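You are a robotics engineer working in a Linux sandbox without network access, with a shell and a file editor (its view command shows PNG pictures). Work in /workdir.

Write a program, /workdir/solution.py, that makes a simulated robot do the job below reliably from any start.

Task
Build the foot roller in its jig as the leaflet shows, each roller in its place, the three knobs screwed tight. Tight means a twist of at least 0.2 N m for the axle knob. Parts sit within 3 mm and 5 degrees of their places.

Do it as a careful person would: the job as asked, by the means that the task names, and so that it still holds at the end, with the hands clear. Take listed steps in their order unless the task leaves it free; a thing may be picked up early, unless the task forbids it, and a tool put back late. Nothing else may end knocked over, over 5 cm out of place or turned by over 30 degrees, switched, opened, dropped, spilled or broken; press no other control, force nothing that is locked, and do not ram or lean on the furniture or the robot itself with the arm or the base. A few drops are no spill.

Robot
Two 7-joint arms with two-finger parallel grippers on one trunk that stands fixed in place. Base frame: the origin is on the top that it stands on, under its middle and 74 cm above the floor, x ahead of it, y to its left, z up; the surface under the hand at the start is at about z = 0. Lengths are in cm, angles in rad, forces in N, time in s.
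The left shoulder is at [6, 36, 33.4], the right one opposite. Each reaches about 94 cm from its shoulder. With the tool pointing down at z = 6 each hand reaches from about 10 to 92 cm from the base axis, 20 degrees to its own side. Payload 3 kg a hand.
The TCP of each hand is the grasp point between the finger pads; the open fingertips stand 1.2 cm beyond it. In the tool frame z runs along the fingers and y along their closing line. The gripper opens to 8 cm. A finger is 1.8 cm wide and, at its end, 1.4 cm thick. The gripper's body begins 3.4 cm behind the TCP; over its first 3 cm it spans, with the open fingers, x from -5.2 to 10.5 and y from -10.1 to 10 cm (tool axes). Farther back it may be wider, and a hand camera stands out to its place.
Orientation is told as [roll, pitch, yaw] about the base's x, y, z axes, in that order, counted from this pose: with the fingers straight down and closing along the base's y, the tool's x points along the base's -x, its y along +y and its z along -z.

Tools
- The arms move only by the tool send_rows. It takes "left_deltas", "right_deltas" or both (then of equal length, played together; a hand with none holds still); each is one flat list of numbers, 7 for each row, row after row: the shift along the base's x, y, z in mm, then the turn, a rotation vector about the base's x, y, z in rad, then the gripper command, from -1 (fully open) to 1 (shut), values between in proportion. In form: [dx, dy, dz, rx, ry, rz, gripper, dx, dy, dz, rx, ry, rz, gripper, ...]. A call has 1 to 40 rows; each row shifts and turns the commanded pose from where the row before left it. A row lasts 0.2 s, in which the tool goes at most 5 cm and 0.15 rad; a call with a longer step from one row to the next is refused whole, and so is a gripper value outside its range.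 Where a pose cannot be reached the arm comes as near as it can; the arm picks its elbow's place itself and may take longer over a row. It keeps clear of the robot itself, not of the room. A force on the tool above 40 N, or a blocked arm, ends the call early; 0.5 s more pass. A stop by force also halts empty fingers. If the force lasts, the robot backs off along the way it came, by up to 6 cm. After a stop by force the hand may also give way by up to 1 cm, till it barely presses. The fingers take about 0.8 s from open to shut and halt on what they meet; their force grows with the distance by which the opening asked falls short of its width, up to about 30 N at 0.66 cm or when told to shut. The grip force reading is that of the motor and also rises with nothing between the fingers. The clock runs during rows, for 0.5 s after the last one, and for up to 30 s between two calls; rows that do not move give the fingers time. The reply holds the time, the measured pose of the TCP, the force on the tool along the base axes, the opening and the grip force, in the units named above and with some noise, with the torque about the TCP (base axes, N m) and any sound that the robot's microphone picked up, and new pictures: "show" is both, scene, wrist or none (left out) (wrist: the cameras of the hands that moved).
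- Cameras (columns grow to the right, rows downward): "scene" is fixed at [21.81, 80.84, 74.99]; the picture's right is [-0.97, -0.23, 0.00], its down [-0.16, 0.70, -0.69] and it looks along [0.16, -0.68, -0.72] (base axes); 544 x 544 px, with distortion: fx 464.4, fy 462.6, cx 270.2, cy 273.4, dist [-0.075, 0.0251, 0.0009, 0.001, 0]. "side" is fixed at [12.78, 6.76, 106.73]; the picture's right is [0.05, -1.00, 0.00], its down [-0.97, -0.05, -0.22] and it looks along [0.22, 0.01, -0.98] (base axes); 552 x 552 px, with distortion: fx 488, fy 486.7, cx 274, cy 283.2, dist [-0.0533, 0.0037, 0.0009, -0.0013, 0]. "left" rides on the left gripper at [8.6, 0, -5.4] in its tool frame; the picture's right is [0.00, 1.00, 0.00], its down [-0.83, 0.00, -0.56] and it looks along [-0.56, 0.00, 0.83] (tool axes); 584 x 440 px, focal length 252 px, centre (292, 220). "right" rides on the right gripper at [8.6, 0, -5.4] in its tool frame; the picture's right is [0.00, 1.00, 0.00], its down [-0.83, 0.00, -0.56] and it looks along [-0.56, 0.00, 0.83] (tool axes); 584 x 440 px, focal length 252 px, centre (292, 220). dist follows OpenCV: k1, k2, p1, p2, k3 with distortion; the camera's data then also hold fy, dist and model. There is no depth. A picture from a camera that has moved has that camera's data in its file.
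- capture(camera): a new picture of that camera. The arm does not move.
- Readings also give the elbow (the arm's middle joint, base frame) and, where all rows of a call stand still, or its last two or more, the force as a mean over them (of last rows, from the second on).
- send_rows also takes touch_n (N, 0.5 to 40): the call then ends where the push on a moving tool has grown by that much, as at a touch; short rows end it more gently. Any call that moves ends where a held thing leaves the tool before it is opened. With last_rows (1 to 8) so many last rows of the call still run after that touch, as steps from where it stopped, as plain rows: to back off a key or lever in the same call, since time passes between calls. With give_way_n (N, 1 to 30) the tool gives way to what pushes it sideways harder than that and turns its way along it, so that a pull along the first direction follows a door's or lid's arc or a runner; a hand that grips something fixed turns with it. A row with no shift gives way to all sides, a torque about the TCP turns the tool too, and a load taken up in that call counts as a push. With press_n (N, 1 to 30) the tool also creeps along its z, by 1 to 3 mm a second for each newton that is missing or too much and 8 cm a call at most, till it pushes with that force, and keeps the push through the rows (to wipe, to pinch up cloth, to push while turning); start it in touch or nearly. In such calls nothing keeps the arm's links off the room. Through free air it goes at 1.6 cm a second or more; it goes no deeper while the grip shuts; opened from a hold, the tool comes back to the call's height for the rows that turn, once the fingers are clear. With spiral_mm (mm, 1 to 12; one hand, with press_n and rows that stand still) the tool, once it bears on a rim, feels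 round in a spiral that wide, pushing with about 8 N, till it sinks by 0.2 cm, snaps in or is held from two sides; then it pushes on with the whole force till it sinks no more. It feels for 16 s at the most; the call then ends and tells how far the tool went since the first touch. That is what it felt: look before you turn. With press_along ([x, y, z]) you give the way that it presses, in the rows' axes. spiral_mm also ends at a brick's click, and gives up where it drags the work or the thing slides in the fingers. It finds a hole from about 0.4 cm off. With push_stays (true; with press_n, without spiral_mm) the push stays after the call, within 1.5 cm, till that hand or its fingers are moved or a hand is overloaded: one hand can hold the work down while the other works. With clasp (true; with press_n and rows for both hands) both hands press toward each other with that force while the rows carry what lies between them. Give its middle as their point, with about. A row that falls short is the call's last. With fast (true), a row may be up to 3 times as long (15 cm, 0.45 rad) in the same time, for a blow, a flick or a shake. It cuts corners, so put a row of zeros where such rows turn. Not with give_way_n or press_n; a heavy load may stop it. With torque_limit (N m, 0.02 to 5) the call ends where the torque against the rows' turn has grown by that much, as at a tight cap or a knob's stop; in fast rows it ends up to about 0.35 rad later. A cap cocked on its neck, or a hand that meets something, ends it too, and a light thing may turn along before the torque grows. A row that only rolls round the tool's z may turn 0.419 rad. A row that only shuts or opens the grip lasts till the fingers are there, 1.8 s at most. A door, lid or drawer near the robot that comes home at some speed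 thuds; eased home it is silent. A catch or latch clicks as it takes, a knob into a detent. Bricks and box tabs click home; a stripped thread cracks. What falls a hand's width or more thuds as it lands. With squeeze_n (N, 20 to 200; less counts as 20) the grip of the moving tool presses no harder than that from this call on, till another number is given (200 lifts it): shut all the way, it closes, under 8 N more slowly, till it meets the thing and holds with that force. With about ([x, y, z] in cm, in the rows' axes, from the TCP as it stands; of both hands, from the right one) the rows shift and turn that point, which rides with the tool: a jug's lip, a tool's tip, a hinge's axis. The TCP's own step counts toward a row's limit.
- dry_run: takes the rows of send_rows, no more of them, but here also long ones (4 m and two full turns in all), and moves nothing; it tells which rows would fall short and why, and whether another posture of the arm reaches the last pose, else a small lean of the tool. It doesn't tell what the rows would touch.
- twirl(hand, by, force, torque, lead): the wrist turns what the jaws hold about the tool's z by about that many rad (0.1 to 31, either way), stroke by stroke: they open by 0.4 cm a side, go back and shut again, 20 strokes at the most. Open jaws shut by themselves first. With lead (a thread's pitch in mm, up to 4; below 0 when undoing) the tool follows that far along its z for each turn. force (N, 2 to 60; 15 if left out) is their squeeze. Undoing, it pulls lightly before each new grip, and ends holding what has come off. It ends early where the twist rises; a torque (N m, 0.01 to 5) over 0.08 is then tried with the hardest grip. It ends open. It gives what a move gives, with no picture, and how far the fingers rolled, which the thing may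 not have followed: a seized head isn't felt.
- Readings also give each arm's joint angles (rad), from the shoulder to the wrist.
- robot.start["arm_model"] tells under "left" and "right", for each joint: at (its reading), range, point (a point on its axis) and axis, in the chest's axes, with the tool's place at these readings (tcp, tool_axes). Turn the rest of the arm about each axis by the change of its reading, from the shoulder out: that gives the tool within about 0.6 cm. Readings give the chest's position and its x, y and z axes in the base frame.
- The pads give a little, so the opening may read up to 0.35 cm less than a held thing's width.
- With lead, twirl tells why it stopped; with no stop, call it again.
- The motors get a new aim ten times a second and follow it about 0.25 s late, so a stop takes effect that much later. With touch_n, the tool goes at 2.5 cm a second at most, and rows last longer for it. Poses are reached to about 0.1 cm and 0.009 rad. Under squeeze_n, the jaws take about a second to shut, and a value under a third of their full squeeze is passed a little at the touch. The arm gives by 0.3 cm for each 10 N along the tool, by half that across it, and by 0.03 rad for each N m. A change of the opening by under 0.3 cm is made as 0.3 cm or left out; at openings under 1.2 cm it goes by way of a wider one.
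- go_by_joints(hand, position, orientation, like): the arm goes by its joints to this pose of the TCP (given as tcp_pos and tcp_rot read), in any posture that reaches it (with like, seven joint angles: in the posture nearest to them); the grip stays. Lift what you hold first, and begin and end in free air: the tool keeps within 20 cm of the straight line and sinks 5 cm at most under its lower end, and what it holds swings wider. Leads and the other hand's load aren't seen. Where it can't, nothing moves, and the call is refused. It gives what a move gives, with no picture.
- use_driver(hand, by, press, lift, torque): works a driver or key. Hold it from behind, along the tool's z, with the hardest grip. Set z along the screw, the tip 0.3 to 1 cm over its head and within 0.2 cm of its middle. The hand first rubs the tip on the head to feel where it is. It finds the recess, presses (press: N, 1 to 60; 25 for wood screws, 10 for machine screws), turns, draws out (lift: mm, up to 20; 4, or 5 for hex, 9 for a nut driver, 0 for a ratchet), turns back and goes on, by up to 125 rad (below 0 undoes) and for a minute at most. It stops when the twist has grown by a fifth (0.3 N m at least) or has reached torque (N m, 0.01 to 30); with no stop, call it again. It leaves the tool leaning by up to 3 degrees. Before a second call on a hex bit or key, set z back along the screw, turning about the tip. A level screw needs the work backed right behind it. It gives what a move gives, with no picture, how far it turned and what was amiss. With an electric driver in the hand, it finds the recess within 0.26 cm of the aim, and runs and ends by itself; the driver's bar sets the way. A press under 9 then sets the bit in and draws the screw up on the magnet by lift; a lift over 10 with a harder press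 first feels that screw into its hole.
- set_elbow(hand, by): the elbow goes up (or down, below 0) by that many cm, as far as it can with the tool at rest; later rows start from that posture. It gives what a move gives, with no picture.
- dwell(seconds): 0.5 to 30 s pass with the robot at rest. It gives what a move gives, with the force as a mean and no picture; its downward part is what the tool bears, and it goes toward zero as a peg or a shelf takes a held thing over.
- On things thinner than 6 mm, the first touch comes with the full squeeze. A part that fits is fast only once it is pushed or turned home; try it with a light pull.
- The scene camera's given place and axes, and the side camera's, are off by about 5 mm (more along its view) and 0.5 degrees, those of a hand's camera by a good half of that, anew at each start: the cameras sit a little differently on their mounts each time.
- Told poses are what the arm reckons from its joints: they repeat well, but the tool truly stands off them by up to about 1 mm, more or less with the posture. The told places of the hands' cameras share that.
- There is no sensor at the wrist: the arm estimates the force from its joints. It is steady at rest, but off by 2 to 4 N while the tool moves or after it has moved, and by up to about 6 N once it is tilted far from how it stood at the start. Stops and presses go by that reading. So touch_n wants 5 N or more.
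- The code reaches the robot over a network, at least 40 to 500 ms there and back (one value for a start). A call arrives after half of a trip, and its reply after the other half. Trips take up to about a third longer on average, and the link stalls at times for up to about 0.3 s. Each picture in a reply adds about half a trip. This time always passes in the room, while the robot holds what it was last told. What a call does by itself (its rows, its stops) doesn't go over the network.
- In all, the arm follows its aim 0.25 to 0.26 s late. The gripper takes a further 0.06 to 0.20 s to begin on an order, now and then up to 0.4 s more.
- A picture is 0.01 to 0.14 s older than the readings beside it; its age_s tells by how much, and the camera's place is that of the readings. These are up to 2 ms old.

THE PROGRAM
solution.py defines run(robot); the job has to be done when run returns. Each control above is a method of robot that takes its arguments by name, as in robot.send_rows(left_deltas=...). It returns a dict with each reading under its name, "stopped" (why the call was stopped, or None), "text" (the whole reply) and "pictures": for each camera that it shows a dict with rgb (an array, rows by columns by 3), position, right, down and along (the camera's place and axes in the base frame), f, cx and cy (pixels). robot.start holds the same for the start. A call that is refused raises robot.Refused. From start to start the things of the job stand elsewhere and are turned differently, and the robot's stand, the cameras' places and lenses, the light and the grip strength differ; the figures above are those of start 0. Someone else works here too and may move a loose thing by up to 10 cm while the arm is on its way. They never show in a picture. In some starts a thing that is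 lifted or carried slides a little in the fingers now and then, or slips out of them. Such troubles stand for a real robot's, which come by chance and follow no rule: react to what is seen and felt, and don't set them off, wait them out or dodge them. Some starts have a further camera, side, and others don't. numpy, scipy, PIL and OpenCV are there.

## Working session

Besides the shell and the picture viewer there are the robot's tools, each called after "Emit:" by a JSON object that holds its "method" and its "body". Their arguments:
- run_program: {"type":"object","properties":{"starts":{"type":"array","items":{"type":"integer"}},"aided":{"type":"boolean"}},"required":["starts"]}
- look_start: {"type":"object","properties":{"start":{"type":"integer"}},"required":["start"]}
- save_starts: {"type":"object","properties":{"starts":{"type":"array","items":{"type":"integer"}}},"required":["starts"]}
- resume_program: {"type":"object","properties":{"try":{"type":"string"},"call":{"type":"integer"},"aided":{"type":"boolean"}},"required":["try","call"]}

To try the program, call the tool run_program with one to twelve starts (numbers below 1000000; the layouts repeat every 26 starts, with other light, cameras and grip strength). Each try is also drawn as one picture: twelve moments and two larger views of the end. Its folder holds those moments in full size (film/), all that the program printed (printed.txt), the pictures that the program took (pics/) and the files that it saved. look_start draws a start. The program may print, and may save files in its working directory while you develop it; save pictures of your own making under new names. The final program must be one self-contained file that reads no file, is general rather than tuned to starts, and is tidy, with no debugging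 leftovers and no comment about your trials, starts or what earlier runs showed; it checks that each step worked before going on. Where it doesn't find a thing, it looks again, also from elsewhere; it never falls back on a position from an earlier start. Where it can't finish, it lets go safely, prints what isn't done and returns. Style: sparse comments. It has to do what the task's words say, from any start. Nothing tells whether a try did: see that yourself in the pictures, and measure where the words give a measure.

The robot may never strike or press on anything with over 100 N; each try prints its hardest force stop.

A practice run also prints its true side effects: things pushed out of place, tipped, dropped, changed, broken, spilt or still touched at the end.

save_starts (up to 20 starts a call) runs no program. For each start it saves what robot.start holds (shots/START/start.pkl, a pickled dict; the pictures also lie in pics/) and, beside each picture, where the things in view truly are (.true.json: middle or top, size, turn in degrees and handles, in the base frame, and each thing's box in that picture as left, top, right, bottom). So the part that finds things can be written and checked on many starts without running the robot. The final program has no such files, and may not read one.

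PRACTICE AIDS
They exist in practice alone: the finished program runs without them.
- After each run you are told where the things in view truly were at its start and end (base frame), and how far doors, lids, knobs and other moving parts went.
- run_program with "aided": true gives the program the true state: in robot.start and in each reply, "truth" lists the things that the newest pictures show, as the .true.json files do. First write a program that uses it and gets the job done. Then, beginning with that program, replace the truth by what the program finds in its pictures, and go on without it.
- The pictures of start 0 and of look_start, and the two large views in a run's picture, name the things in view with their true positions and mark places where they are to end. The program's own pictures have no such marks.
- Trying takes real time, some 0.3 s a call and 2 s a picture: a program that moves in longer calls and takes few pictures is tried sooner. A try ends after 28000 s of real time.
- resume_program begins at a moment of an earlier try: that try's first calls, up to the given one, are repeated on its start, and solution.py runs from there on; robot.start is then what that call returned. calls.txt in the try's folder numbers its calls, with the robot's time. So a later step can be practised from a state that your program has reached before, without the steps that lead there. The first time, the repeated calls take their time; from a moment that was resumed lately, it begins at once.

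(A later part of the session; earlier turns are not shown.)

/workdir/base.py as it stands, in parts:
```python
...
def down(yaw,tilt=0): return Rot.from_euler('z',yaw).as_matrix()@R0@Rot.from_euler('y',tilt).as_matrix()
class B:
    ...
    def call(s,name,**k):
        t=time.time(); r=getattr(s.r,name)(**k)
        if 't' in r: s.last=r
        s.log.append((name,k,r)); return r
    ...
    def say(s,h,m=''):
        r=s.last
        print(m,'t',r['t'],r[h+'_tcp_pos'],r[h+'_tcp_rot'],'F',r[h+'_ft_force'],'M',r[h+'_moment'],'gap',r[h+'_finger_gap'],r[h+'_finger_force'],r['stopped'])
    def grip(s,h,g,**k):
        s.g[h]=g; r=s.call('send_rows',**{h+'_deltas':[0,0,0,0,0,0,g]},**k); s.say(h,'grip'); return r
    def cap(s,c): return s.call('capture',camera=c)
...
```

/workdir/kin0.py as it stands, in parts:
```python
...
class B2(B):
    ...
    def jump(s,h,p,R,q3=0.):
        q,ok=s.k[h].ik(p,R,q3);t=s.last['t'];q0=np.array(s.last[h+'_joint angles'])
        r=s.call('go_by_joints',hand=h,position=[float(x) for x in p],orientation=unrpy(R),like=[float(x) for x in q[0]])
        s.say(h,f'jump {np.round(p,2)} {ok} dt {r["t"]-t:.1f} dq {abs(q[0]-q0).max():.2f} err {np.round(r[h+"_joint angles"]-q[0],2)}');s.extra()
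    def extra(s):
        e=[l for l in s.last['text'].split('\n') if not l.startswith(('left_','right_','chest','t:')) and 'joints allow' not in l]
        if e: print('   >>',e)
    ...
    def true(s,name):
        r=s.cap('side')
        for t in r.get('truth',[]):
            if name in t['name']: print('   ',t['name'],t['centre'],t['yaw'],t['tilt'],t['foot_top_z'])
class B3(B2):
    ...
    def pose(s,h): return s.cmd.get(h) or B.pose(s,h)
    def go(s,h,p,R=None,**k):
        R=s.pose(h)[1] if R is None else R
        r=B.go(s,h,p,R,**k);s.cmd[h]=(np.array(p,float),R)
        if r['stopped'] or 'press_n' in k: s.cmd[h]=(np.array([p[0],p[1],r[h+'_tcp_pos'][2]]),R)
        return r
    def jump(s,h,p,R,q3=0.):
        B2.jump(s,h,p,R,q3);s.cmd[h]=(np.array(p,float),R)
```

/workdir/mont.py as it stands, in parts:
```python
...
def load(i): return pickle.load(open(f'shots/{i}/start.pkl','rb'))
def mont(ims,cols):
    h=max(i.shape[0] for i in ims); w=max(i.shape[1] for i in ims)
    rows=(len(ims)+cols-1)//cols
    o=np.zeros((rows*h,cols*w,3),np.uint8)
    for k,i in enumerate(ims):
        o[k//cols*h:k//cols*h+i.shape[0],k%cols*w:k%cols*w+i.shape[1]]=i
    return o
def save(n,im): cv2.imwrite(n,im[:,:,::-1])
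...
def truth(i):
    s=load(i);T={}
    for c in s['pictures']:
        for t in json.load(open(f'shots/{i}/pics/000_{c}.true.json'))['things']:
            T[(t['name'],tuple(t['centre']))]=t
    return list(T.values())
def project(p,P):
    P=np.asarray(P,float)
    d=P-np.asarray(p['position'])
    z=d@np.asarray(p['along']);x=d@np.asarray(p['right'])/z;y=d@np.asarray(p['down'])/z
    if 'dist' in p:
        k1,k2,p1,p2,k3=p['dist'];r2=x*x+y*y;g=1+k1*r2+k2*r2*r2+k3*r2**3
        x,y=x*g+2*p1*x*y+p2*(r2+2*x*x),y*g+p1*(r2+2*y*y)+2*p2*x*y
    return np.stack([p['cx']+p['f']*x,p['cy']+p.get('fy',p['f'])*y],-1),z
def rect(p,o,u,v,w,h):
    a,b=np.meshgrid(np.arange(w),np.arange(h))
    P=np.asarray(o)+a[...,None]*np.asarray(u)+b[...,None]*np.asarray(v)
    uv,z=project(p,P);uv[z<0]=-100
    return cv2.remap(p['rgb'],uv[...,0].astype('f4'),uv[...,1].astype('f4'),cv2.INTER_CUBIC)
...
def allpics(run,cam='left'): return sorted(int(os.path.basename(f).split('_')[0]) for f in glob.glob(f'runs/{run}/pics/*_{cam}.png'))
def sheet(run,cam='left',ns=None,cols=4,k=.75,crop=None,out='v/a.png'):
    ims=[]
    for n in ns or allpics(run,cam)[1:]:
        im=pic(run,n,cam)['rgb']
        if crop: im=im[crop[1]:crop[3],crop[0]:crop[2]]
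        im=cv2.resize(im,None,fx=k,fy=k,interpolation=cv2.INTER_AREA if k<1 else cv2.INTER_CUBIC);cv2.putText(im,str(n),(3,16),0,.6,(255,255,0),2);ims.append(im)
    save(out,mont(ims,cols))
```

Emit:
{"method": "resume_program", "body": {"try": "005_start0", "call": 69, "aided": true}}

```text
start 0: the program ran to its end; ended at 259 s after 31 calls; force stops 0; side effects: none; picture: runs/006_start0/film.png
truly, at the start (base frame, cm): axle board middle [33.8, 34.6, 7.5], turned -173.0 degrees; side board middle [34.3, 48.4, 0.8], turned 15.0 degrees; fluted roller middle [24.9, -8.1, 1.8], turned 139.0 degrees; studded roller middle [36.6, -26.4, 1.8], turned 96.0 degrees; fluted roller middle [19.8, -28.3, 1.8], turned 54.0 degrees; studded roller middle [37.7, -4.0, 1.8], turned 166.0 degrees; ridged roller middle [46.9, 1.3, 1.8], turned -2.0 degrees; studded roller middle [24.3, 6.3, 1.8], turned 34.0 degrees; fluted roller middle [11.4, 15.0, 1.8], turned 180.0 degrees; studded roller middle [48.5, 8.2, 1.8], turned 161.0 degrees; fluted roller middle [11.5, -14.3, 1.8], turned 163.0 degrees; axle knob middle [15.6, 0.1, 0.9], turned -144.0 degrees; axle knob middle [21.0, 16.7, 0.9], turned -109.0 degrees; axle knob middle [35.9, 2.2, 0.9], turned 163.0 degrees; foot roller leaflet middle [65.6, 17.6, 13.3], turned -93.0 degrees
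truly, at the end (base frame, cm): axle board middle [37.5, 16.1, 8.3], turned 90.0 degrees; side board middle [37.5, 16.0, 14.2], turned -90.0 degrees; fluted roller middle [24.9, -8.1, 1.8], turned 139.0 degrees; studded roller middle [36.6, -26.4, 1.8], turned 96.0 degrees; fluted roller middle [19.8, -28.3, 1.8], turned 54.0 degrees; studded roller middle [37.7, -4.0, 1.8], turned 166.0 degrees; ridged roller middle [46.9, 1.3, 1.8], turned -2.0 degrees; studded roller middle [24.3, 6.3, 1.8], turned 34.0 degrees; fluted roller middle [11.4, 15.0, 1.8], turned 180.0 degrees; studded roller middle [48.5, 8.2, 1.8], turned 161.0 degrees; fluted roller middle [11.5, -14.3, 1.8], turned 163.0 degrees; axle knob middle [37.5, 16.1, 15.8], turned -65.0 degrees; axle knob middle [21.0, 16.7, 0.9], turned -109.0 degrees; axle knob middle [35.9, 2.2, 0.9], turned 163.0 degrees; foot roller leaflet middle [65.6, 17.6, 13.3], turned -93.0 degrees
-0.    0.    0.01] t 85.5 [37.51, 16.05, 20.03] [0.002, 0.003, 0.004] F [-0.7, -0.4, -0.3] M [0.17, 0.0, -0.08] gap 2.53 29.5 None
go [37.5  16.03 18.  ] t 86.8 [37.52, 15.99, 17.97] [0.0, 0.004, 0.0] F [-0.2, 1.1, 1.0] M [0.29, 0.03, 0.06] gap 2.53 30.0 None
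go [37.5  16.03 16.  ] t 89.1 [37.54, 16.03, 17.05] [0.002, 0.004, 0.0] F [0.1, -0.1, 1.7] M [0.27, -0.04, -0.03] gap 2.5 30.1 stopped in row 5 (left hand): the force on the tool changed by as much as was asked; the commanded pose now lies on the row's line, as far along as the tool got
   >> ["stopped in row 5 (left hand): the force on the tool changed by as much as was asked; the commanded pose now lies on the row's line, as far along as the tool got"]
    axle knob [37.6, 16.0, 16.4] -65.0 0 [15.5, 17.3]
    axle knob [21.0, 16.7, 0.9] -109.0 0 [0.0, 1.7]
    axle knob [35.9, 2.2, 0.9] 163.0 0 [0.0, 1.7]
twirl t 155.7 [37.48, 16.02, 16.64] [-0.011, -0.005, 1.979] F [-0.5, 0.6, 0.4] M [0.02, -0.1, 0.0] gap 3.9 0.1 None
   >> ['fingers rolled: 20.001', 'strokes: 7']
    axle knob [37.5, 16.0, 16.1] -133.0 0 [15.2, 16.9]
    axle knob [21.0, 16.7, 0.9] -109.0 0 [0.0, 1.7]
    axle knob [35.9, 2.2, 0.9] 163.0 0 [0.0, 1.7]
twirl t 220.0 [37.38, 15.99, 16.27] [-0.021, 0.0, 1.62] F [0.1, 0.1, 1.2] M [0.33, -0.02, -0.07] gap 3.9 0.0 None
   >> ['fingers rolled: 16.057', 'strokes: 6']
    axle knob [37.5, 16.1, 15.8] 25.0 0 [15.0, 16.7]
    axle knob [21.0, 16.7, 0.9] -109.0 0 [0.0, 1.7]
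    axle knob [35.9, 2.2, 0.9] 163.0 0 [0.0, 1.7]
twirl t 243.9 [37.53, 16.06, 16.2] [0.0, 0.014, -3.056] F [-1.4, 0.4, -0.6] M [0.11, -0.14, 0.05] gap 3.94 0.2 the twist at the wrist rose to the torque asked for
   >> ['fingers rolled: 1.117', 'strokes: 3', 'stopped: the twist at the wrist rose to the torque asked for']
    axle knob [37.5, 16.0, 15.8] -61.0 0 [15.0, 16.7]
    axle knob [21.0, 16.7, 0.9] -109.0 0 [0.0, 1.7]
    axle knob [35.9, 2.2, 0.9] 163.0 0 [0.0, 1.7]
twirl t 256.9 [37.56, 16.09, 16.2] [0.0, 0.012, 3.107] F [-0.6, -0.1, 1.2] M [0.23, -0.2, 0.01] gap 3.97 0.1 the twist at the wrist rose to the torque asked for
   >> ['fingers rolled: 0.035', 'strokes: 2', 'stopped: the twist at the wrist rose to the torque asked for']
    axle knob [37.5, 16.1, 15.8] -65.0 0 [15.0, 16.7]
    axle knob [21.0, 16.7, 0.9] -109.0 0 [0.0, 1.7]
    axle knob [35.9, 2.2, 0.9] 163.0 0 [0.0, 1.7]
go [37.5  16.03 24.  ] t 258.9 [37.45, 16.04, 24.05] [0.0, 0.012, 3.107] F [0.0, 1.0, -1.3] M [0.17, -0.01, -0.19] gap 0.0 22.9 None
```

```bash
cd /workdir; tail -8 runs/006_start0/calls.txt; python3 -c "
from mont import *
print(allpics('006_start0'))
sheet('006_start0',ns=allpics('006_start0')[-11:],crop=(150,170,440,400),k=1.5)"
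cat base.py kin0.py > solution.py; cat >> solution.py <<'E'
def run(robot):
    st=pickle.load(open('/workdir/shots/0/start.pkl','rb'))
    b=B3(robot,st);h='left';H=np.pi/2
    J=np.array([37.5,16.05,0]);Z=lambda z:np.array([0,0,z])
    b.g[h]=0
    b.go(h,J+Z(20),None);b.jump(h,J+Z(20),down(0));b.go(h,J+Z(16.5),down(0));b.grip(h,1)
    def kn():
        r=b.cap(h);print('    ',[t['yaw'] for t in r['truth'] if 'knob' in t['name'] and t['centre'][2]>10],[t['yaw'] for t in r['truth'] if 'board' in t['name']])
    kn()
    for i in range(22):
        r=b.call('send_rows',left_deltas=[0,0,0,0,0,-.02 if i<10 else -.05,1]);b.say(h,'turn');b.extra()
        if i%2: kn()
    b.grip(h,0);kn()
    b.save()
E
```

```text
93 243.9 s twirl
94 244.2 s capture
95 244.6 s capture
96 256.9 s twirl
97 257.2 s capture
98 257.6 s capture
99 258.9 s send_rows
100 259.1 s capture
[88, 92, 94, 98, 100, 103, 107, 111, 115, 119, 122]
```

View /workdir/v/a.png

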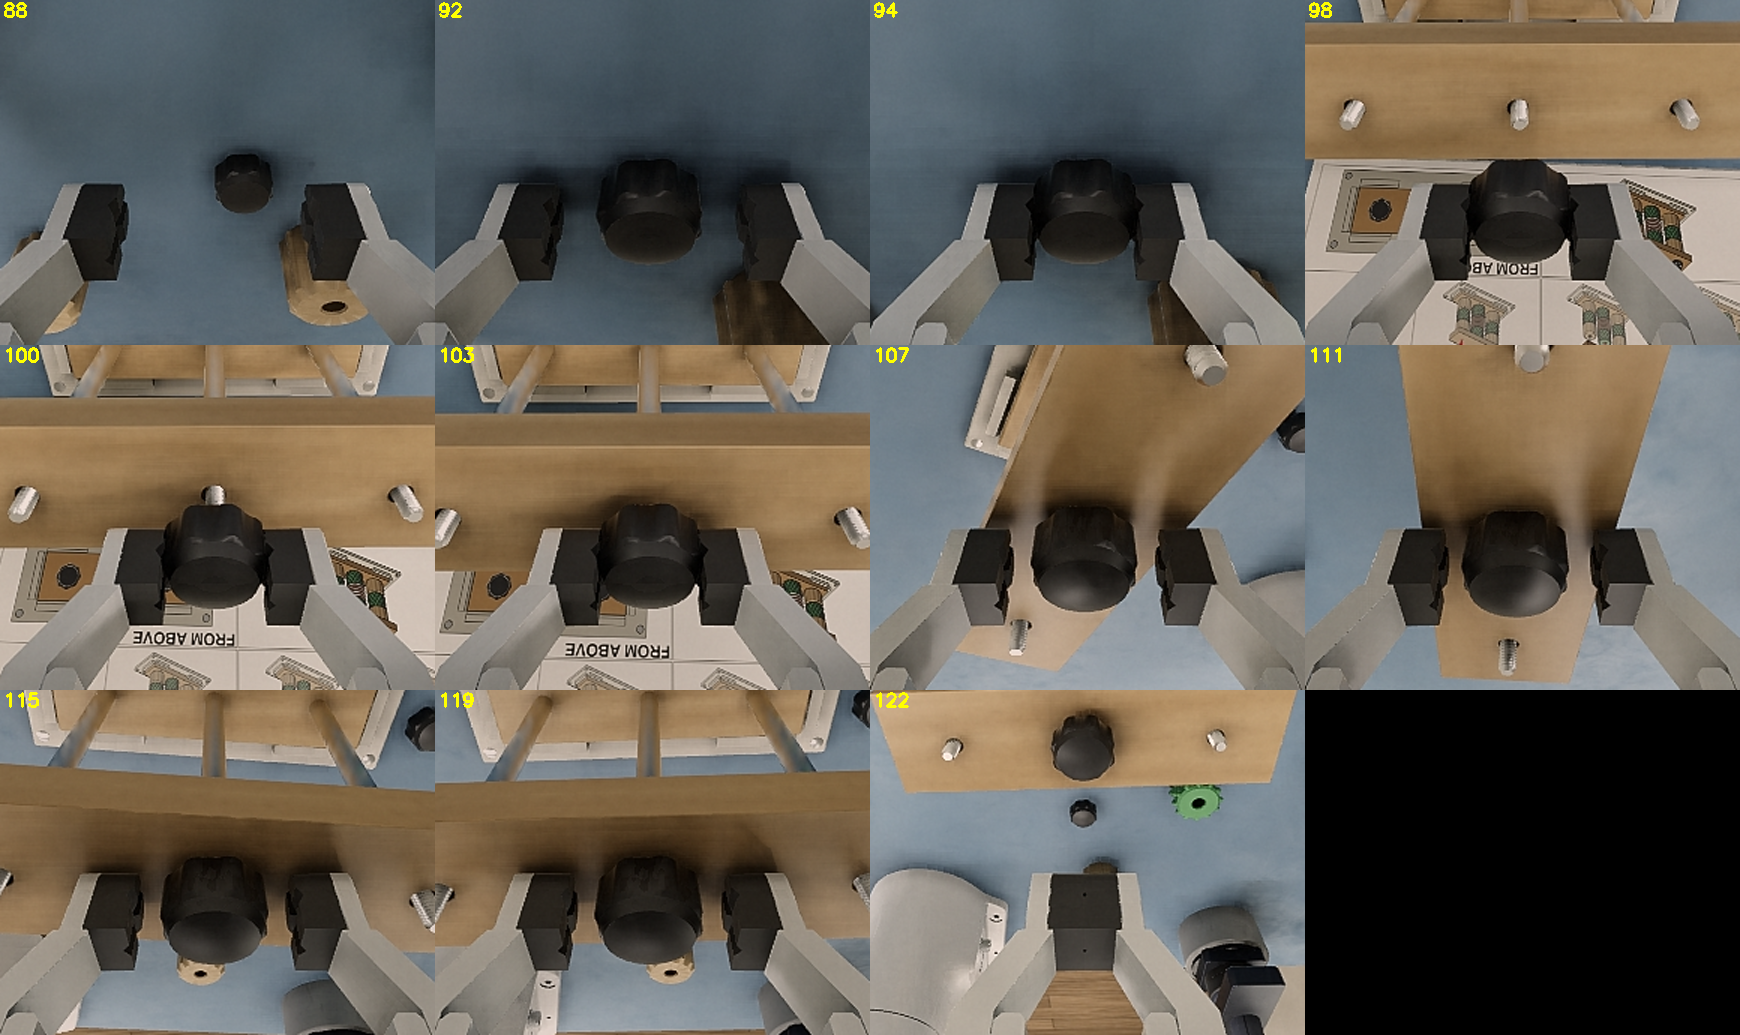

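Emit:
{"method": "resume_program", "body": {"try": "006_start0", "call": 98, "aided": true}}

```text
start 0: the program ran to its end; ended at 294 s after 40 calls; force stops 0; side effects: none; picture: runs/007_start0/film.png
truly, at the start (base frame, cm): axle board middle [33.8, 34.6, 7.5], turned -173.0 degrees; side board middle [34.3, 48.4, 0.8], turned 15.0 degrees; fluted roller middle [24.9, -8.1, 1.8], turned 139.0 degrees; studded roller middle [36.6, -26.4, 1.8], turned 96.0 degrees; fluted roller middle [19.8, -28.3, 1.8], turned 54.0 degrees; studded roller middle [37.7, -4.0, 1.8], turned 166.0 degrees; ridged roller middle [46.9, 1.3, 1.8], turned -2.0 degrees; studded roller middle [24.3, 6.3, 1.8], turned 34.0 degrees; fluted roller middle [11.4, 15.0, 1.8], turned 180.0 degrees; studded roller middle [48.5, 8.2, 1.8], turned 161.0 degrees; fluted roller middle [11.5, -14.3, 1.8], turned 163.0 degrees; axle knob middle [15.6, 0.1, 0.9], turned -144.0 degrees; axle knob middle [21.0, 16.7, 0.9], turned -109.0 degrees; axle knob middle [35.9, 2.2, 0.9], turned 163.0 degrees; foot roller leaflet middle [65.6, 17.6, 13.3], turned -93.0 degrees
truly, at the end (base frame, cm): axle board middle [37.5, 16.0, 8.3], turned 90.0 degrees; side board middle [37.5, 16.0, 14.2], turned -91.0 degrees; fluted roller middle [24.9, -8.1, 1.8], turned 139.0 degrees; studded roller middle [36.6, -26.4, 1.8], turned 96.0 degrees; fluted roller middle [19.8, -28.3, 1.8], turned 54.0 degrees; studded roller middle [37.7, -4.0, 1.8], turned 166.0 degrees; ridged roller middle [46.9, 1.3, 1.8], turned -2.0 degrees; studded roller middle [24.3, 6.3, 1.8], turned 34.0 degrees; fluted roller middle [11.4, 15.0, 1.8], turned 180.0 degrees; studded roller middle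 [48.5, 8.2, 1.8], turned 161.0 degrees; fluted roller middle [11.5, -14.3, 1.8], turned 163.0 degrees; axle knob middle [37.5, 16.0, 15.8], turned -68.0 degrees; axle knob middle [21.0, 16.7, 0.9], turned -109.0 degrees; axle knob middle [35.9, 2.2, 0.9], turned 163.0 degrees; foot roller leaflet middle [65.6, 17.6, 13.3], turned -93.0 degrees
e
     [-66.0] [90.0, -91.0]
turn t 271.9 [37.47, 16.05, 16.48] [0.0, -0.002, -0.084] F [0.0, 0.2, 1.1] M [0.16, -0.02, 0.49] gap 2.56 29.7 None
turn t 272.9 [37.48, 16.05, 16.48] [0.0, 0.0, -0.106] F [-0.3, 0.5, 1.8] M [-0.01, 0.04, 0.29] gap 2.56 30.1 None
     [-66.0] [90.0, -91.0]
turn t 274.2 [37.48, 16.05, 16.48] [0.0, 0.0, -0.124] F [-0.1, -0.1, 1.1] M [0.38, -0.1, 0.42] gap 2.59 29.9 None
turn t 275.2 [37.49, 16.05, 16.48] [0.0, 0.0, -0.147] F [-0.8, 0.3, 1.2] M [0.2, -0.15, 0.47] gap 2.59 29.2 None
     [-67.0] [90.0, -91.0]
turn t 276.6 [37.49, 16.05, 16.48] [0.0, 0.0, -0.168] F [-0.1, 0.3, 1.1] M [0.24, -0.11, 0.44] gap 2.62 30.1 None
turn t 277.6 [37.5, 16.05, 16.48] [0.0, 0.0, -0.183] F [-0.6, 0.4, 1.0] M [0.26, -0.16, 0.47] gap 2.62 30.0 None
     [-67.0] [90.0, -91.0]
turn t 278.9 [37.52, 16.04, 16.48] [0.0, 0.002, -0.234] F [-0.5, -0.5, 0.6] M [0.18, -0.15, 0.53] gap 2.62 29.9 None
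turn t 279.9 [37.54, 16.03, 16.46] [0.0, 0.002, -0.29] F [-0.7, -0.5, 0.7] M [0.16, -0.27, 0.36] gap 2.66 30.1 None
     [-67.0] [90.0, -91.0]
turn t 281.3 [37.54, 16.03, 16.46] [0.0, 0.002, -0.337] F [-1.3, 1.4, 1.8] M [-0.24, -0.18, 0.17] gap 2.66 30.4 None
turn t 282.2 [37.54, 16.03, 16.46] [0.0, 0.002, -0.389] F [-2.4, -0.9, 0.8] M [0.07, -0.19, 0.0] gap 2.66 30.2 None
     [-67.0] [90.0, -91.0]
turn t 283.6 [37.54, 16.03, 16.46] [0.0, 0.002, -0.442] F [-1.7, -0.5, -0.1] M [0.33, -0.27, 0.24] gap 2.66 29.8 None
turn t 284.6 [37.54, 16.02, 16.46] [0.0, 0.002, -0.492] F [-2.1, -0.9, 0.1] M [0.38, -0.46, 0.19] gap 2.66 30.8 None
     [-67.0] [90.0, -91.0]
turn t 285.9 [37.55, 16.02, 16.46] [0.0, 0.002, -0.546] F [-2.8, -1.9, 0.9] M [0.35, -0.25, 0.15] gap 2.62 30.3 None
turn t 286.9 [37.55, 16.01, 16.46] [0.0, 0.002, -0.597] F [-3.1, -0.6, 1.2] M [0.23, -0.35, 0.06] gap 2.62 29.8 None
     [-67.0] [90.0, -91.0]
turn t 288.3 [37.55, 16.01, 16.45] [0.0, 0.002, -0.649] F [-1.9, 0.0, 0.8] M [0.28, -0.29, 0.08] gap 2.59 30.0 None
turn t 289.4 [37.55, 16.01, 16.45] [0.0, 0.002, -0.702] F [-1.8, 0.2, 1.5] M [0.08, -0.21, -0.04] gap 2.56 29.3 None
     [-67.0] [90.0, -91.0]
turn t 290.7 [37.54, 16.04, 16.48] [-0.002, 0.0, -0.749] F [-2.5, -2.0, 1.3] M [-0.11, -0.31, -0.09] gap 2.5 30.2 None
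turn t 291.7 [37.54, 16.0, 16.46] [0.0, 0.002, -0.785] F [-2.6, -1.2, 1.6] M [0.13, -0.24, 0.27] gap 2.5 30.0 None
     [-67.0] [90.0, -91.0]
grip t 293.3 [37.54, 16.0, 16.45] [0.0, 0.002, -0.798] F [-2.5, -0.4, 1.4] M [0.12, -0.23, -0.15] gap 4.0 0.0 None
     [-68.0] [90.0, -91.0]
```

```bash
cd /workdir; cut -c1-170 runs/007_start0/printed.txt
```

```text
go [37.5  16.05 20.  ] t 258.7 [37.48, 16.04, 19.99] [0.0, 0.012, 3.107] F [-0.1, 1.0, -0.7] M [0.2, -0.02, -0.04] gap 3.97 0.1 None
jump [37.5  16.05 20.  ] [ True] dt 4.9 dq 2.92 err [-0.01 -0.    0.01  0.    0.   -0.   -0.  ] t 263.6 [37.5, 16.08, 20.0] [-0.002, -0.004, -0.002] F [0.4, -0.1, 0.7] M 
go [37.5  16.05 16.5 ] t 264.5 [37.44, 16.09, 16.55] [-0.002, -0.004, -0.002] F [0.4, -0.2, -0.6] M [0.24, 0.12, -0.07] gap 3.97 0.0 None
grip t 265.9 [37.47, 16.06, 16.49] [-0.002, -0.004, -0.002] F [0.2, -0.5, -0.5] M [0.34, 0.1, -0.03] gap 2.5 30.1 None
     [-65.0] [90.0, -90.0]
turn t 267.2 [37.46, 16.05, 16.49] [0.0, -0.003, -0.009] F [-0.1, -2.0, -0.3] M [-0.02, 0.25, 0.11] gap 2.5 29.8 None
turn t 268.2 [37.47, 16.05, 16.49] [-0.002, -0.002, -0.021] F [0.1, -0.8, 0.0] M [0.3, 0.14, 0.51] gap 2.53 30.1 None
     [-66.0] [90.0, -91.0]
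turn t 269.6 [37.47, 16.05, 16.48] [0.0, -0.002, -0.042] F [0.2, -0.5, 0.1] M [0.24, 0.07, 0.54] gap 2.53 30.0 None
turn t 270.5 [37.47, 16.05, 16.48] [0.0, -0.002, -0.066] F [0.4, -0.6, 0.4] M [0.24, 0.08, 0.45] gap 2.56 29.7 None
     [-66.0] [90.0, -91.0]
turn t 271.9 [37.47, 16.05, 16.48] [0.0, -0.002, -0.084] F [0.0, 0.2, 1.1] M [0.16, -0.02, 0.49] gap 2.56 29.7 None
turn t 272.9 [37.48, 16.05, 16.48] [0.0, 0.0, -0.106] F [-0.3, 0.5, 1.8] M [-0.01, 0.04, 0.29] gap 2.56 30.1 None
     [-66.0] [90.0, -91.0]
turn t 274.2 [37.48, 16.05, 16.48] [0.0, 0.0, -0.124] F [-0.1, -0.1, 1.1] M [0.38, -0.1, 0.42] gap 2.59 29.9 None
turn t 275.2 [37.49, 16.05, 16.48] [0.0, 0.0, -0.147] F [-0.8, 0.3, 1.2] M [0.2, -0.15, 0.47] gap 2.59 29.2 None
     [-67.0] [90.0, -91.0]
turn t 276.6 [37.49, 16.05, 16.48] [0.0, 0.0, -0.168] F [-0.1, 0.3, 1.1] M [0.24, -0.11, 0.44] gap 2.62 30.1 None
turn t 277.6 [37.5, 16.05, 16.48] [0.0, 0.0, -0.183] F [-0.6, 0.4, 1.0] M [0.26, -0.16, 0.47] gap 2.62 30.0 None
     [-67.0] [90.0, -91.0]
turn t 278.9 [37.52, 16.04, 16.48] [0.0, 0.002, -0.234] F [-0.5, -0.5, 0.6] M [0.18, -0.15, 0.53] gap 2.62 29.9 None
turn t 279.9 [37.54, 16.03, 16.46] [0.0, 0.002, -0.29] F [-0.7, -0.5, 0.7] M [0.16, -0.27, 0.36] gap 2.66 30.1 None
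     [-67.0] [90.0, -91.0]
turn t 281.3 [37.54, 16.03, 16.46] [0.0, 0.002, -0.337] F [-1.3, 1.4, 1.8] M [-0.24, -0.18, 0.17] gap 2.66 30.4 None
turn t 282.2 [37.54, 16.03, 16.46] [0.0, 0.002, -0.389] F [-2.4, -0.9, 0.8] M [0.07, -0.19, 0.0] gap 2.66 30.2 None
     [-67.0] [90.0, -91.0]
turn t 283.6 [37.54, 16.03, 16.46] [0.0, 0.002, -0.442] F [-1.7, -0.5, -0.1] M [0.33, -0.27, 0.24] gap 2.66 29.8 None
turn t 284.6 [37.54, 16.02, 16.46] [0.0, 0.002, -0.492] F [-2.1, -0.9, 0.1] M [0.38, -0.46, 0.19] gap 2.66 30.8 None
     [-67.0] [90.0, -91.0]
turn t 285.9 [37.55, 16.02, 16.46] [0.0, 0.002, -0.546] F [-2.8, -1.9, 0.9] M [0.35, -0.25, 0.15] gap 2.62 30.3 None
turn t 286.9 [37.55, 16.01, 16.46] [0.0, 0.002, -0.597] F [-3.1, -0.6, 1.2] M [0.23, -0.35, 0.06] gap 2.62 29.8 None
     [-67.0] [90.0, -91.0]
turn t 288.3 [37.55, 16.01, 16.45] [0.0, 0.002, -0.649] F [-1.9, 0.0, 0.8] M [0.28, -0.29, 0.08] gap 2.59 30.0 None
turn t 289.4 [37.55, 16.01, 16.45] [0.0, 0.002, -0.702] F [-1.8, 0.2, 1.5] M [0.08, -0.21, -0.04] gap 2.56 29.3 None
     [-67.0] [90.0, -91.0]
turn t 290.7 [37.54, 16.04, 16.48] [-0.002, 0.0, -0.749] F [-2.5, -2.0, 1.3] M [-0.11, -0.31, -0.09] gap 2.5 30.2 None
turn t 291.7 [37.54, 16.0, 16.46] [0.0, 0.002, -0.785] F [-2.6, -1.2, 1.6] M [0.13, -0.24, 0.27] gap 2.5 30.0 None
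     [-67.0] [90.0, -91.0]
grip t 293.3 [37.54, 16.0, 16.45] [0.0, 0.002, -0.798] F [-2.5, -0.4, 1.4] M [0.12, -0.23, -0.15] gap 4.0 0.0 None
     [-68.0] [90.0, -91.0]
```

```bash
cd /workdir; python3 -c "
from mont import *
ims=[]
# scene/side pictures laid on the plane of the far wall, and the mast seen from the side
for i,c in ((0,'scene'),(1,'scene'),(2,'scene'),(9,'scene'),(17,'side'),(20,'scene'),(18,'scene'),(13,'side')):
    p=load(i)['pictures'][c]
    im=rect(p,[79,0,60],[0,-.35,0],[0,0,-.35],400,230).copy()
    for y in range(0,140,20): cv2.putText(im,str(-y),(int(y/.35),225),0,.4,(255,0,0),1);cv2.line(im,(int(y/.35),205),(int(y/.35),215),(255,0,0))
    cv2.putText(im,str(i),(5,20),0,.7,(255,255,0),2);ims.append(im)
a=mont(ims,4);ims=[]
for i,c in ((7,'side'),(9,'side'),(17,'side'),(3,'side')):
    p=load(i)['pictures'][c]
    im=rect(p,[40,0,120],[-.2,0,0],[0,0,-.2],400,620).copy()
    for x in range(-30,40,10): cv2.line(im,(int((40-x)*5),0),(int((40-x)*5),620),(255,0,0) if x else (255,255,0))
    for z in range(0,120,10): cv2.line(im,(0,(120-z)*5),(400,(120-z)*5),(255,0,0))
    ims.append(im)
save('v/a.png',np.vstack([a,mont(ims,4)]))
"
```

```text
(no output)
```

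View /workdir/v/a.png

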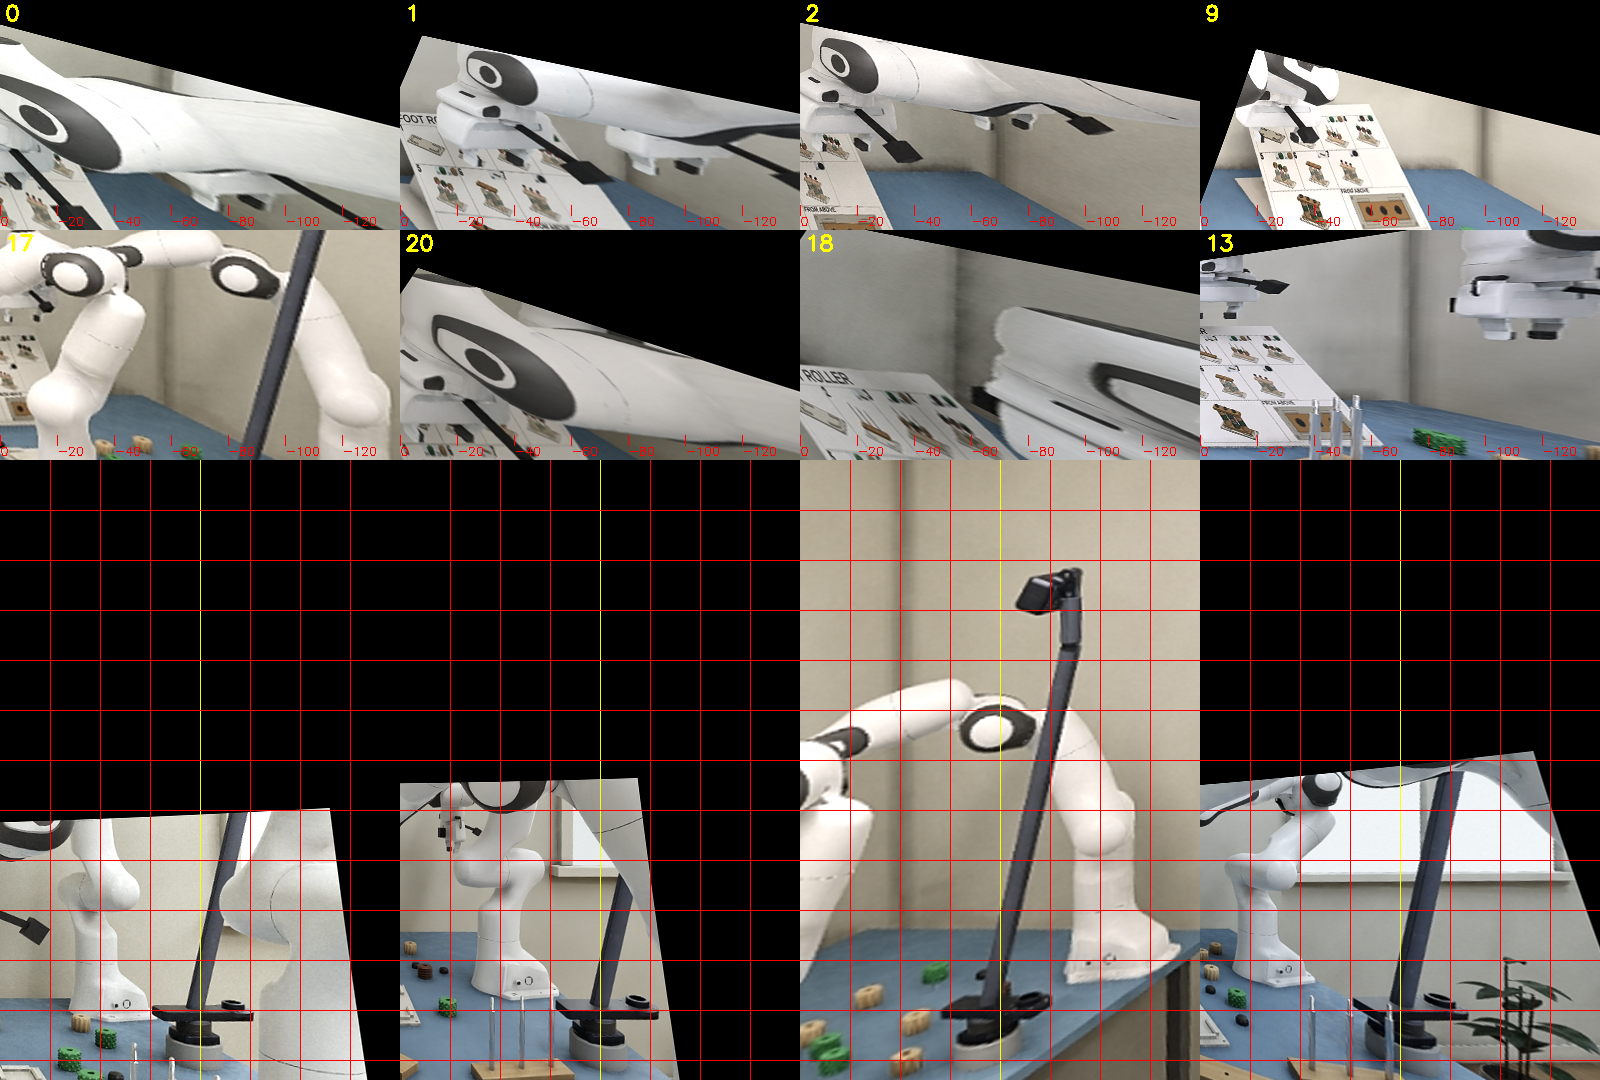

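```bash
cd /workdir; cat > t3.py <<'E'
from mont import *
np.set_printoptions(precision=2,suppress=True,linewidth=170)
def feat(rgb):
    c=np.log(rgb.astype('f4')+10);return np.stack([c[...,2]-c[...,0],c[...,1]-(c[...,0]+c[...,2])/2,c.mean(-1)],-1)
D={}
for i in range(40):
    s=load(i);T=truth(i)
    for c,p in s['pictures'].items():
        F=feat(cv2.GaussianBlur(p['rgb'],(0,0),1));b=F[...,0];lit=F[...,2]>3.9
        m=lit&(b>np.percentile(b[lit],95)-.12);t=np.median(F[m],0)
        D.setdefault('table',[]).append(np.r_[t,m.mean()])
        H,W=b.shape
        for th in json.load(open(f'shots/{i}/pics/000_{c}.true.json'))['things']:
            n=th['name'];C=np.array(th['centre'],float);C[2]=th['foot_top_z'][1]
            if 'leaf' in n: continue
            if 'axle b' in n: C[2]=1.6
            r=.5 if 'knob' in n else 1.3;a=np.arange(12)*np.pi/6
            uv,z=project(p,C+r*np.c_[np.cos(a),np.sin(a),0*a])
            if c not in('left','right') or uv.min()<0 or uv[:,0].max()>W-1 or uv[:,1].max()>285: continue
            D.setdefault(n,[]).append(np.median(F[uv[:,1].round().astype(int),uv[:,0].round().astype(int)],0)-t)
        if c in('left','right'): D.setdefault('finger',[]).append(np.median(F[385:400,75:90].reshape(-1,3),0)-t)
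for k,v in D.items(): print(k,len(v),*np.percentile(v,[0,5,50,95,100],axis=0).T)
E
python3 t3.py
```

```text
table 160 [0.15 0.2  0.3  0.4  0.44] [-0.    0.01  0.03  0.05  0.06] [4.65 4.74 4.91 5.06 5.21] [0.06 0.24 0.36 0.48 0.54]
ridged roller 19 [-1.   -0.99 -0.93 -0.7  -0.55] [-0.09 -0.08 -0.08 -0.07 -0.06] [-0.75 -0.71 -0.55 -0.35 -0.19]
studded roller 58 [-0.29 -0.29 -0.26 -0.23 -0.13] [0.28 0.31 0.4  0.44 0.45] [-0.32 -0.27 -0.07  0.11  0.2 ]
finger 80 [-0.37 -0.35 -0.3  -0.27 -0.25] [-0.03 -0.02 -0.01 -0.01  0.  ] [-0.04  0.03  0.22  0.42  0.51]
fluted roller 60 [-0.77 -0.73 -0.65 -0.6  -0.57] [0.01 0.02 0.03 0.04 0.04] [-0.    0.07  0.28  0.42  0.49]
side board 16 [-0.74 -0.74 -0.7  -0.65 -0.64] [0.03 0.03 0.04 0.05 0.05] [0.08 0.1  0.16 0.24 0.24]
axle knob 39 [-0.37 -0.37 -0.33 -0.09 -0.06] [-0.03 -0.03 -0.02 -0.01 -0.01] [-1.02 -1.   -0.75 -0.22 -0.19]
```

```bash
cd /workdir; mkdir -p src; cat > src/a_head.py <<'E'
"""Builds the foot roller: axle board into the jig, nine rollers, side board, three knobs."""
import cv2
import numpy as np
from scipy.optimize import least_squares
from scipy.sparse.csgraph import dijkstra
from scipy.spatial.distance import cdist
from scipy.spatial.transform import Rotation

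HANDS = ("left", "right")
UP = np.array([0.0, 0.0, 1.0])
DOWN_POSE = np.diag([-1.0, 1.0, -1.0])

# The leaflet's order: three layers of rollers, each told from one end of the row to the other.
LAYERS = (("fluted", "studded", "fluted"), ("studded", "ridged", "studded"), ("fluted", "studded", "fluted"))
ROLLERS = ("fluted", "studded", "ridged")
BOARDS = ("axle board", "side board")

# Sizes in cm.
JIG = (22.4, 9.6, 0.8)
BOARD = (17.6, 5.2, 1.6)
LEAFLET = (42.0, 19.3, 26.5)
PITCH = 5.73
AXLE_TOP, AXLE_SHOULDER = 15.05, 12.6
ROLLER_R, ROLLER_H, BORE_R = 2.2, 3.6, 0.55
KNOB_R, KNOB_H = 1.35, 1.7


class Trouble(Exception):
    """A step did not work out."""


def heading(angle):
    return np.array([np.cos(angle), np.sin(angle), 0.0])


def wrap(angle, period=2 * np.pi):
    return (angle + period / 2) % period - period / 2


def turn(vector):
    return Rotation.from_rotvec(vector).as_matrix()


def tool_axes(yaw, tilt=0.0):
    """Fingers down; a tilt above 0 swings them toward the camera's side."""
    return turn(UP * yaw) @ DOWN_POSE @ turn([0.0, tilt, 0.0])


def yaw_of(axes):
    return np.arctan2(-axes[..., 0, 1], axes[..., 1, 1])


def chain(a, b, radius, spacing=None):
    """Balls (x, y, z, radius) along a line."""
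    a, b = np.asarray(a, float), np.asarray(b, float)
    count = int(np.ceil(np.linalg.norm(b - a) / (spacing or radius))) + 1
    return np.c_[np.linspace(a, b, count), np.full(count, radius)]


E
cat > src/b_arm.py <<'E'
HAND_BALLS = np.vstack([
    chain([0, -7, -7.2], [0, 7, -7.2], 3.3, 3.5),
    chain([0, -8.4, -5.3], [0, 8.4, -5.3], 1.9, 2.4),
    chain([-3.8, -4, -5], [-3.8, 4, -5], 1.6, 2.7),
    chain([-3.8, -4, -7.5], [-3.8, 4, -7.5], 1.6, 2.7),
    chain([3.5, 0, -9], [6.5, 0, -7.2], 1.1, 2.0),
    [[8.7, -0.6, -5.8, 2.3], [8.7, 0.6, -5.8, 2.3]],
])
MAST_BALLS = np.vstack([
    [[0, 0, 2, 6.0]], chain([-9, 0, 9.5], [7, 0, 9.5], 3.4), chain([1.5, 0, 10], [-14, 0, 83], 2.8, 3.5),
    [[-13, 0, 90, 5.0], [-9, 0, 95, 8.0]],
])


def finger_balls(gap):
    return np.array([[x, side * (gap / 2 + out), z, radius] for side in (-1, 1) for x, out, z, radius in
                     ((-0.3, 0.7, 0.45, 0.75), (0.3, 0.7, 0.45, 0.75), (0, 1.0, -1.0, 1.05), (0, 1.6, -2.5, 1.25))])


class Arm:
    """Kinematics of one arm and a hull of balls round it, for many postures at a time."""

    def __init__(self, start, hand):
        model, chest = start["arm_model"][hand], np.array(start["chest position"])
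        self.hand = hand
        self.at = np.array(model["at"])
        self.low, self.high = np.array(model["range"]).T
        self.point = np.array(model["point"]) + chest
        self.axis = np.array(model["axis"]) / np.linalg.norm(model["axis"], axis=1)[:, None]
        self.tcp = np.array(model["tcp"]) + chest
        self.axes = Rotation.from_matrix(np.transpose(model["tool_axes"])).as_matrix()
        self.sense = self.axis[0, 2]
        self.shoulder = self.point[0]

        p, a, foot = self.point, self.axis, self.shoulder * [1, 1, 0]
        fore = a[4] * np.sign(a[4] @ (p[4] - p[3]))
        tool = self.axes[:, 2]
        links = (
            (0, chain(foot + UP * 4, foot + UP * 9, 7.5)), (0, chain(foot + [-5, 0, 4], foot + [-9, 0, 3], 8.5)),
            (0, chain(foot + UP * 15, foot + UP * 25, 6.2)),
            (1, chain(p[0] - 6.5 * a[1], p[0] + 6.5 * a[1], 6.3)),
            (2, chain(p[0] + 0.25 * (p[2] - p[0]), p[0] + 0.85 * (p[2] - p[0]), 6.3)),
            (3, chain(p[3] - 5.8 * a[3], p[3] + 5.8 * a[3], 6.0)),
            (4, chain(p[4] - 32 * fore, p[4] - 20 * fore, 6.1)),
            (5, chain(p[4] - 17 * fore + 5 * a[5], p[4] - 6 * fore + 8 * a[5], 4.0)),
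            (5, chain(p[4] - 0.5 * a[5], p[4] + 8 * a[5], 5.0)),
            (6, chain(p[6] - 14 * tool, p[6] - 2 * tool, 4.9, 4.0)),
        )
        self.link = np.concatenate([[k] * len(balls) for k, balls in links])
        self.hull = np.vstack([balls for _, balls in links])

    def frames(self, q):
        rot, shift = np.tile(np.eye(3), (len(q), 1, 1)), np.zeros((len(q), 3))
        rots, shifts = [rot], [shift]
        for j in range(7):
            cross, angle = np.cross(np.eye(3), self.axis[j]), (q[:, j] - self.at[j])[:, None, None]
            step = np.eye(3) + np.sin(angle) * cross + (1 - np.cos(angle)) * (cross @ cross)
            shift = shift + np.einsum("nij,nj->ni", rot, self.point[j] - step @ self.point[j])
            rot = rot @ step
            rots.append(rot)
            shifts.append(shift)
        return np.stack(rots, 1), np.stack(shifts, 1)

    def forward(self, q):
        rots, shifts = self.frames(np.atleast_2d(q))
        return rots[:, 7] @ self.tcp + shifts[:, 7], rots[:, 7] @ self.axes

    def inverse(self, places, axes, swivel=0.0, seed=None):
        """Postures for tool poses with the third joint held, and which of them reach their pose."""
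        places = np.atleast_2d(places)
        axes = np.broadcast_to(axes, (len(places), 3, 3))
        if seed is None:
            bearing = np.arctan2(places[:, 1] - self.shoulder[1], places[:, 0] - self.shoulder[0])
            middle = (self.low[6] + self.high[6]) / 2
            q = np.tile([0.0, 0.0, 0.0, 2.3, 0.0, 0.85, 0.0], (len(places), 1))
            q[:, 2] = swivel
            q[:, 0] = self.sense * bearing - swivel
            q[:, 6] = wrap(self.sense * (bearing - yaw_of(axes)) - middle) + middle
        else:
            q = np.array(np.broadcast_to(seed, (len(places), 7)))
        for _ in range(20):
            rots, shifts = self.frames(q)
            tip = rots[:, 7] @ self.tcp + shifts[:, 7]
            twist = Rotation.from_matrix(axes @ (rots[:, 7] @ self.axes).transpose(0, 2, 1)).as_rotvec()
            error = np.c_[(places - tip) / 30, twist]
            if np.abs(error).max() < 1e-4:
                break
            axis = np.einsum("njab,jb->nja", rots[:, :7], self.axis)
            lever = tip[:, None] - np.einsum("njab,jb->nja", rots[:, :7], self.point) - shifts[:, :7]
            jac = np.concatenate([np.cross(axis, lever) / 30, axis], 2)
            jac[:, 2] = 0
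            step = (jac @ np.linalg.solve(jac.transpose(0, 2, 1) @ jac + 1e-3 * np.eye(6), error[..., None]))[..., 0]
            step /= np.maximum(1, np.abs(step).max(1, keepdims=True) / 0.5)
            q = np.clip(q + step, self.low + 0.03, self.high - 0.03)
        return q, np.linalg.norm(error, axis=1) < 3e-3

    def balls(self, q, tool_balls):
        """Centres for each posture, radii and link numbers; the tool's balls are told in its own frame."""
        rots, shifts = self.frames(np.atleast_2d(q))
        link = np.r_[self.link, np.full(len(tool_balls), 7)]
        rest = np.vstack([self.hull[:, :3], self.tcp + tool_balls[:, :3] @ self.axes.T])
        centres = np.einsum("nmab,mb->nma", rots[:, link], rest) + shifts[:, link]
        return centres, np.r_[self.hull[:, 3], tool_balls[:, 3]], link


E
cat src/a_head.py src/b_arm.py > sol.py; cat > t4.py <<'E'
from mont import *; from sol import *
ims=[]
for i,c in ((7,'side'),(4,'side'),(13,'side'),(3,'side'),(12,'side'),(0,'side')):
    s=load(i);p=s['pictures'][c];im=cv2.resize(p['rgb'],None,fx=1.1,fy=1.1)
    B=[MAST_BALLS]
    for h in HANDS:
        a=Arm(s,h);C,r,l=a.balls(np.array(s[h+'_joint angles']),np.vstack([HAND_BALLS,finger_balls(8)]));B.append(np.c_[C[0],r])
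    for b,col in zip(B,((255,255,0),(255,0,0),(0,0,255))):
        uv,z=project(p,b[:,:3]);m=np.zeros(im.shape[:2],'u1')
        for u,zz,r in zip(uv,z,b[:,3]):
            if zz>5 and abs(u).max()<900: cv2.circle(m,tuple((u*1.1).astype(int).tolist()),int(1.1*r*p['f']/zz),1,-1)
        cv2.drawContours(im,cv2.findContours(m,cv2.RETR_LIST,cv2.CHAIN_APPROX_NONE)[0],-1,col,1)
    ims.append(im)
save('v/a.png',mont(ims,3))
s=load(0);a=Arm(s,'left');q=np.array([1.895,-0.503,-1.131,3.032,-0.972,0.559,0.504]);C,r,l=a.balls(q,np.vstack([HAND_BALLS,finger_balls(8)]))
D=cdist(C[0],C[0])-r-r[:,None]
for i in range(4): print(i,[round(D[l==i][:,l==j].min(),1) for j in range(4,8)])
print(a.forward(q))
E
python3 t4.py
```

```text
0 [np.float64(17.5), np.float64(11.2), np.float64(16.8), np.float64(10.8)]
1 [np.float64(6.8), np.float64(4.5), np.float64(12.4), np.float64(12.9)]
2 [np.float64(4.8), np.float64(12.8), np.float64(19.7), np.float64(22.8)]
3 [np.float64(-1.7), np.float64(14.9), np.float64(31.6), np.float64(43.3)]
(array([[19.23217656, 11.46501693, 11.9543423 ]]), array([[[-3.56883666e-01,  9.34146833e-01,  1.93494176e-03],
        [ 9.34148834e-01,  3.56882755e-01,  8.09118389e-04],
        [ 6.52880356e-05,  2.09628473e-03, -9.99997801e-01]]]))
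```

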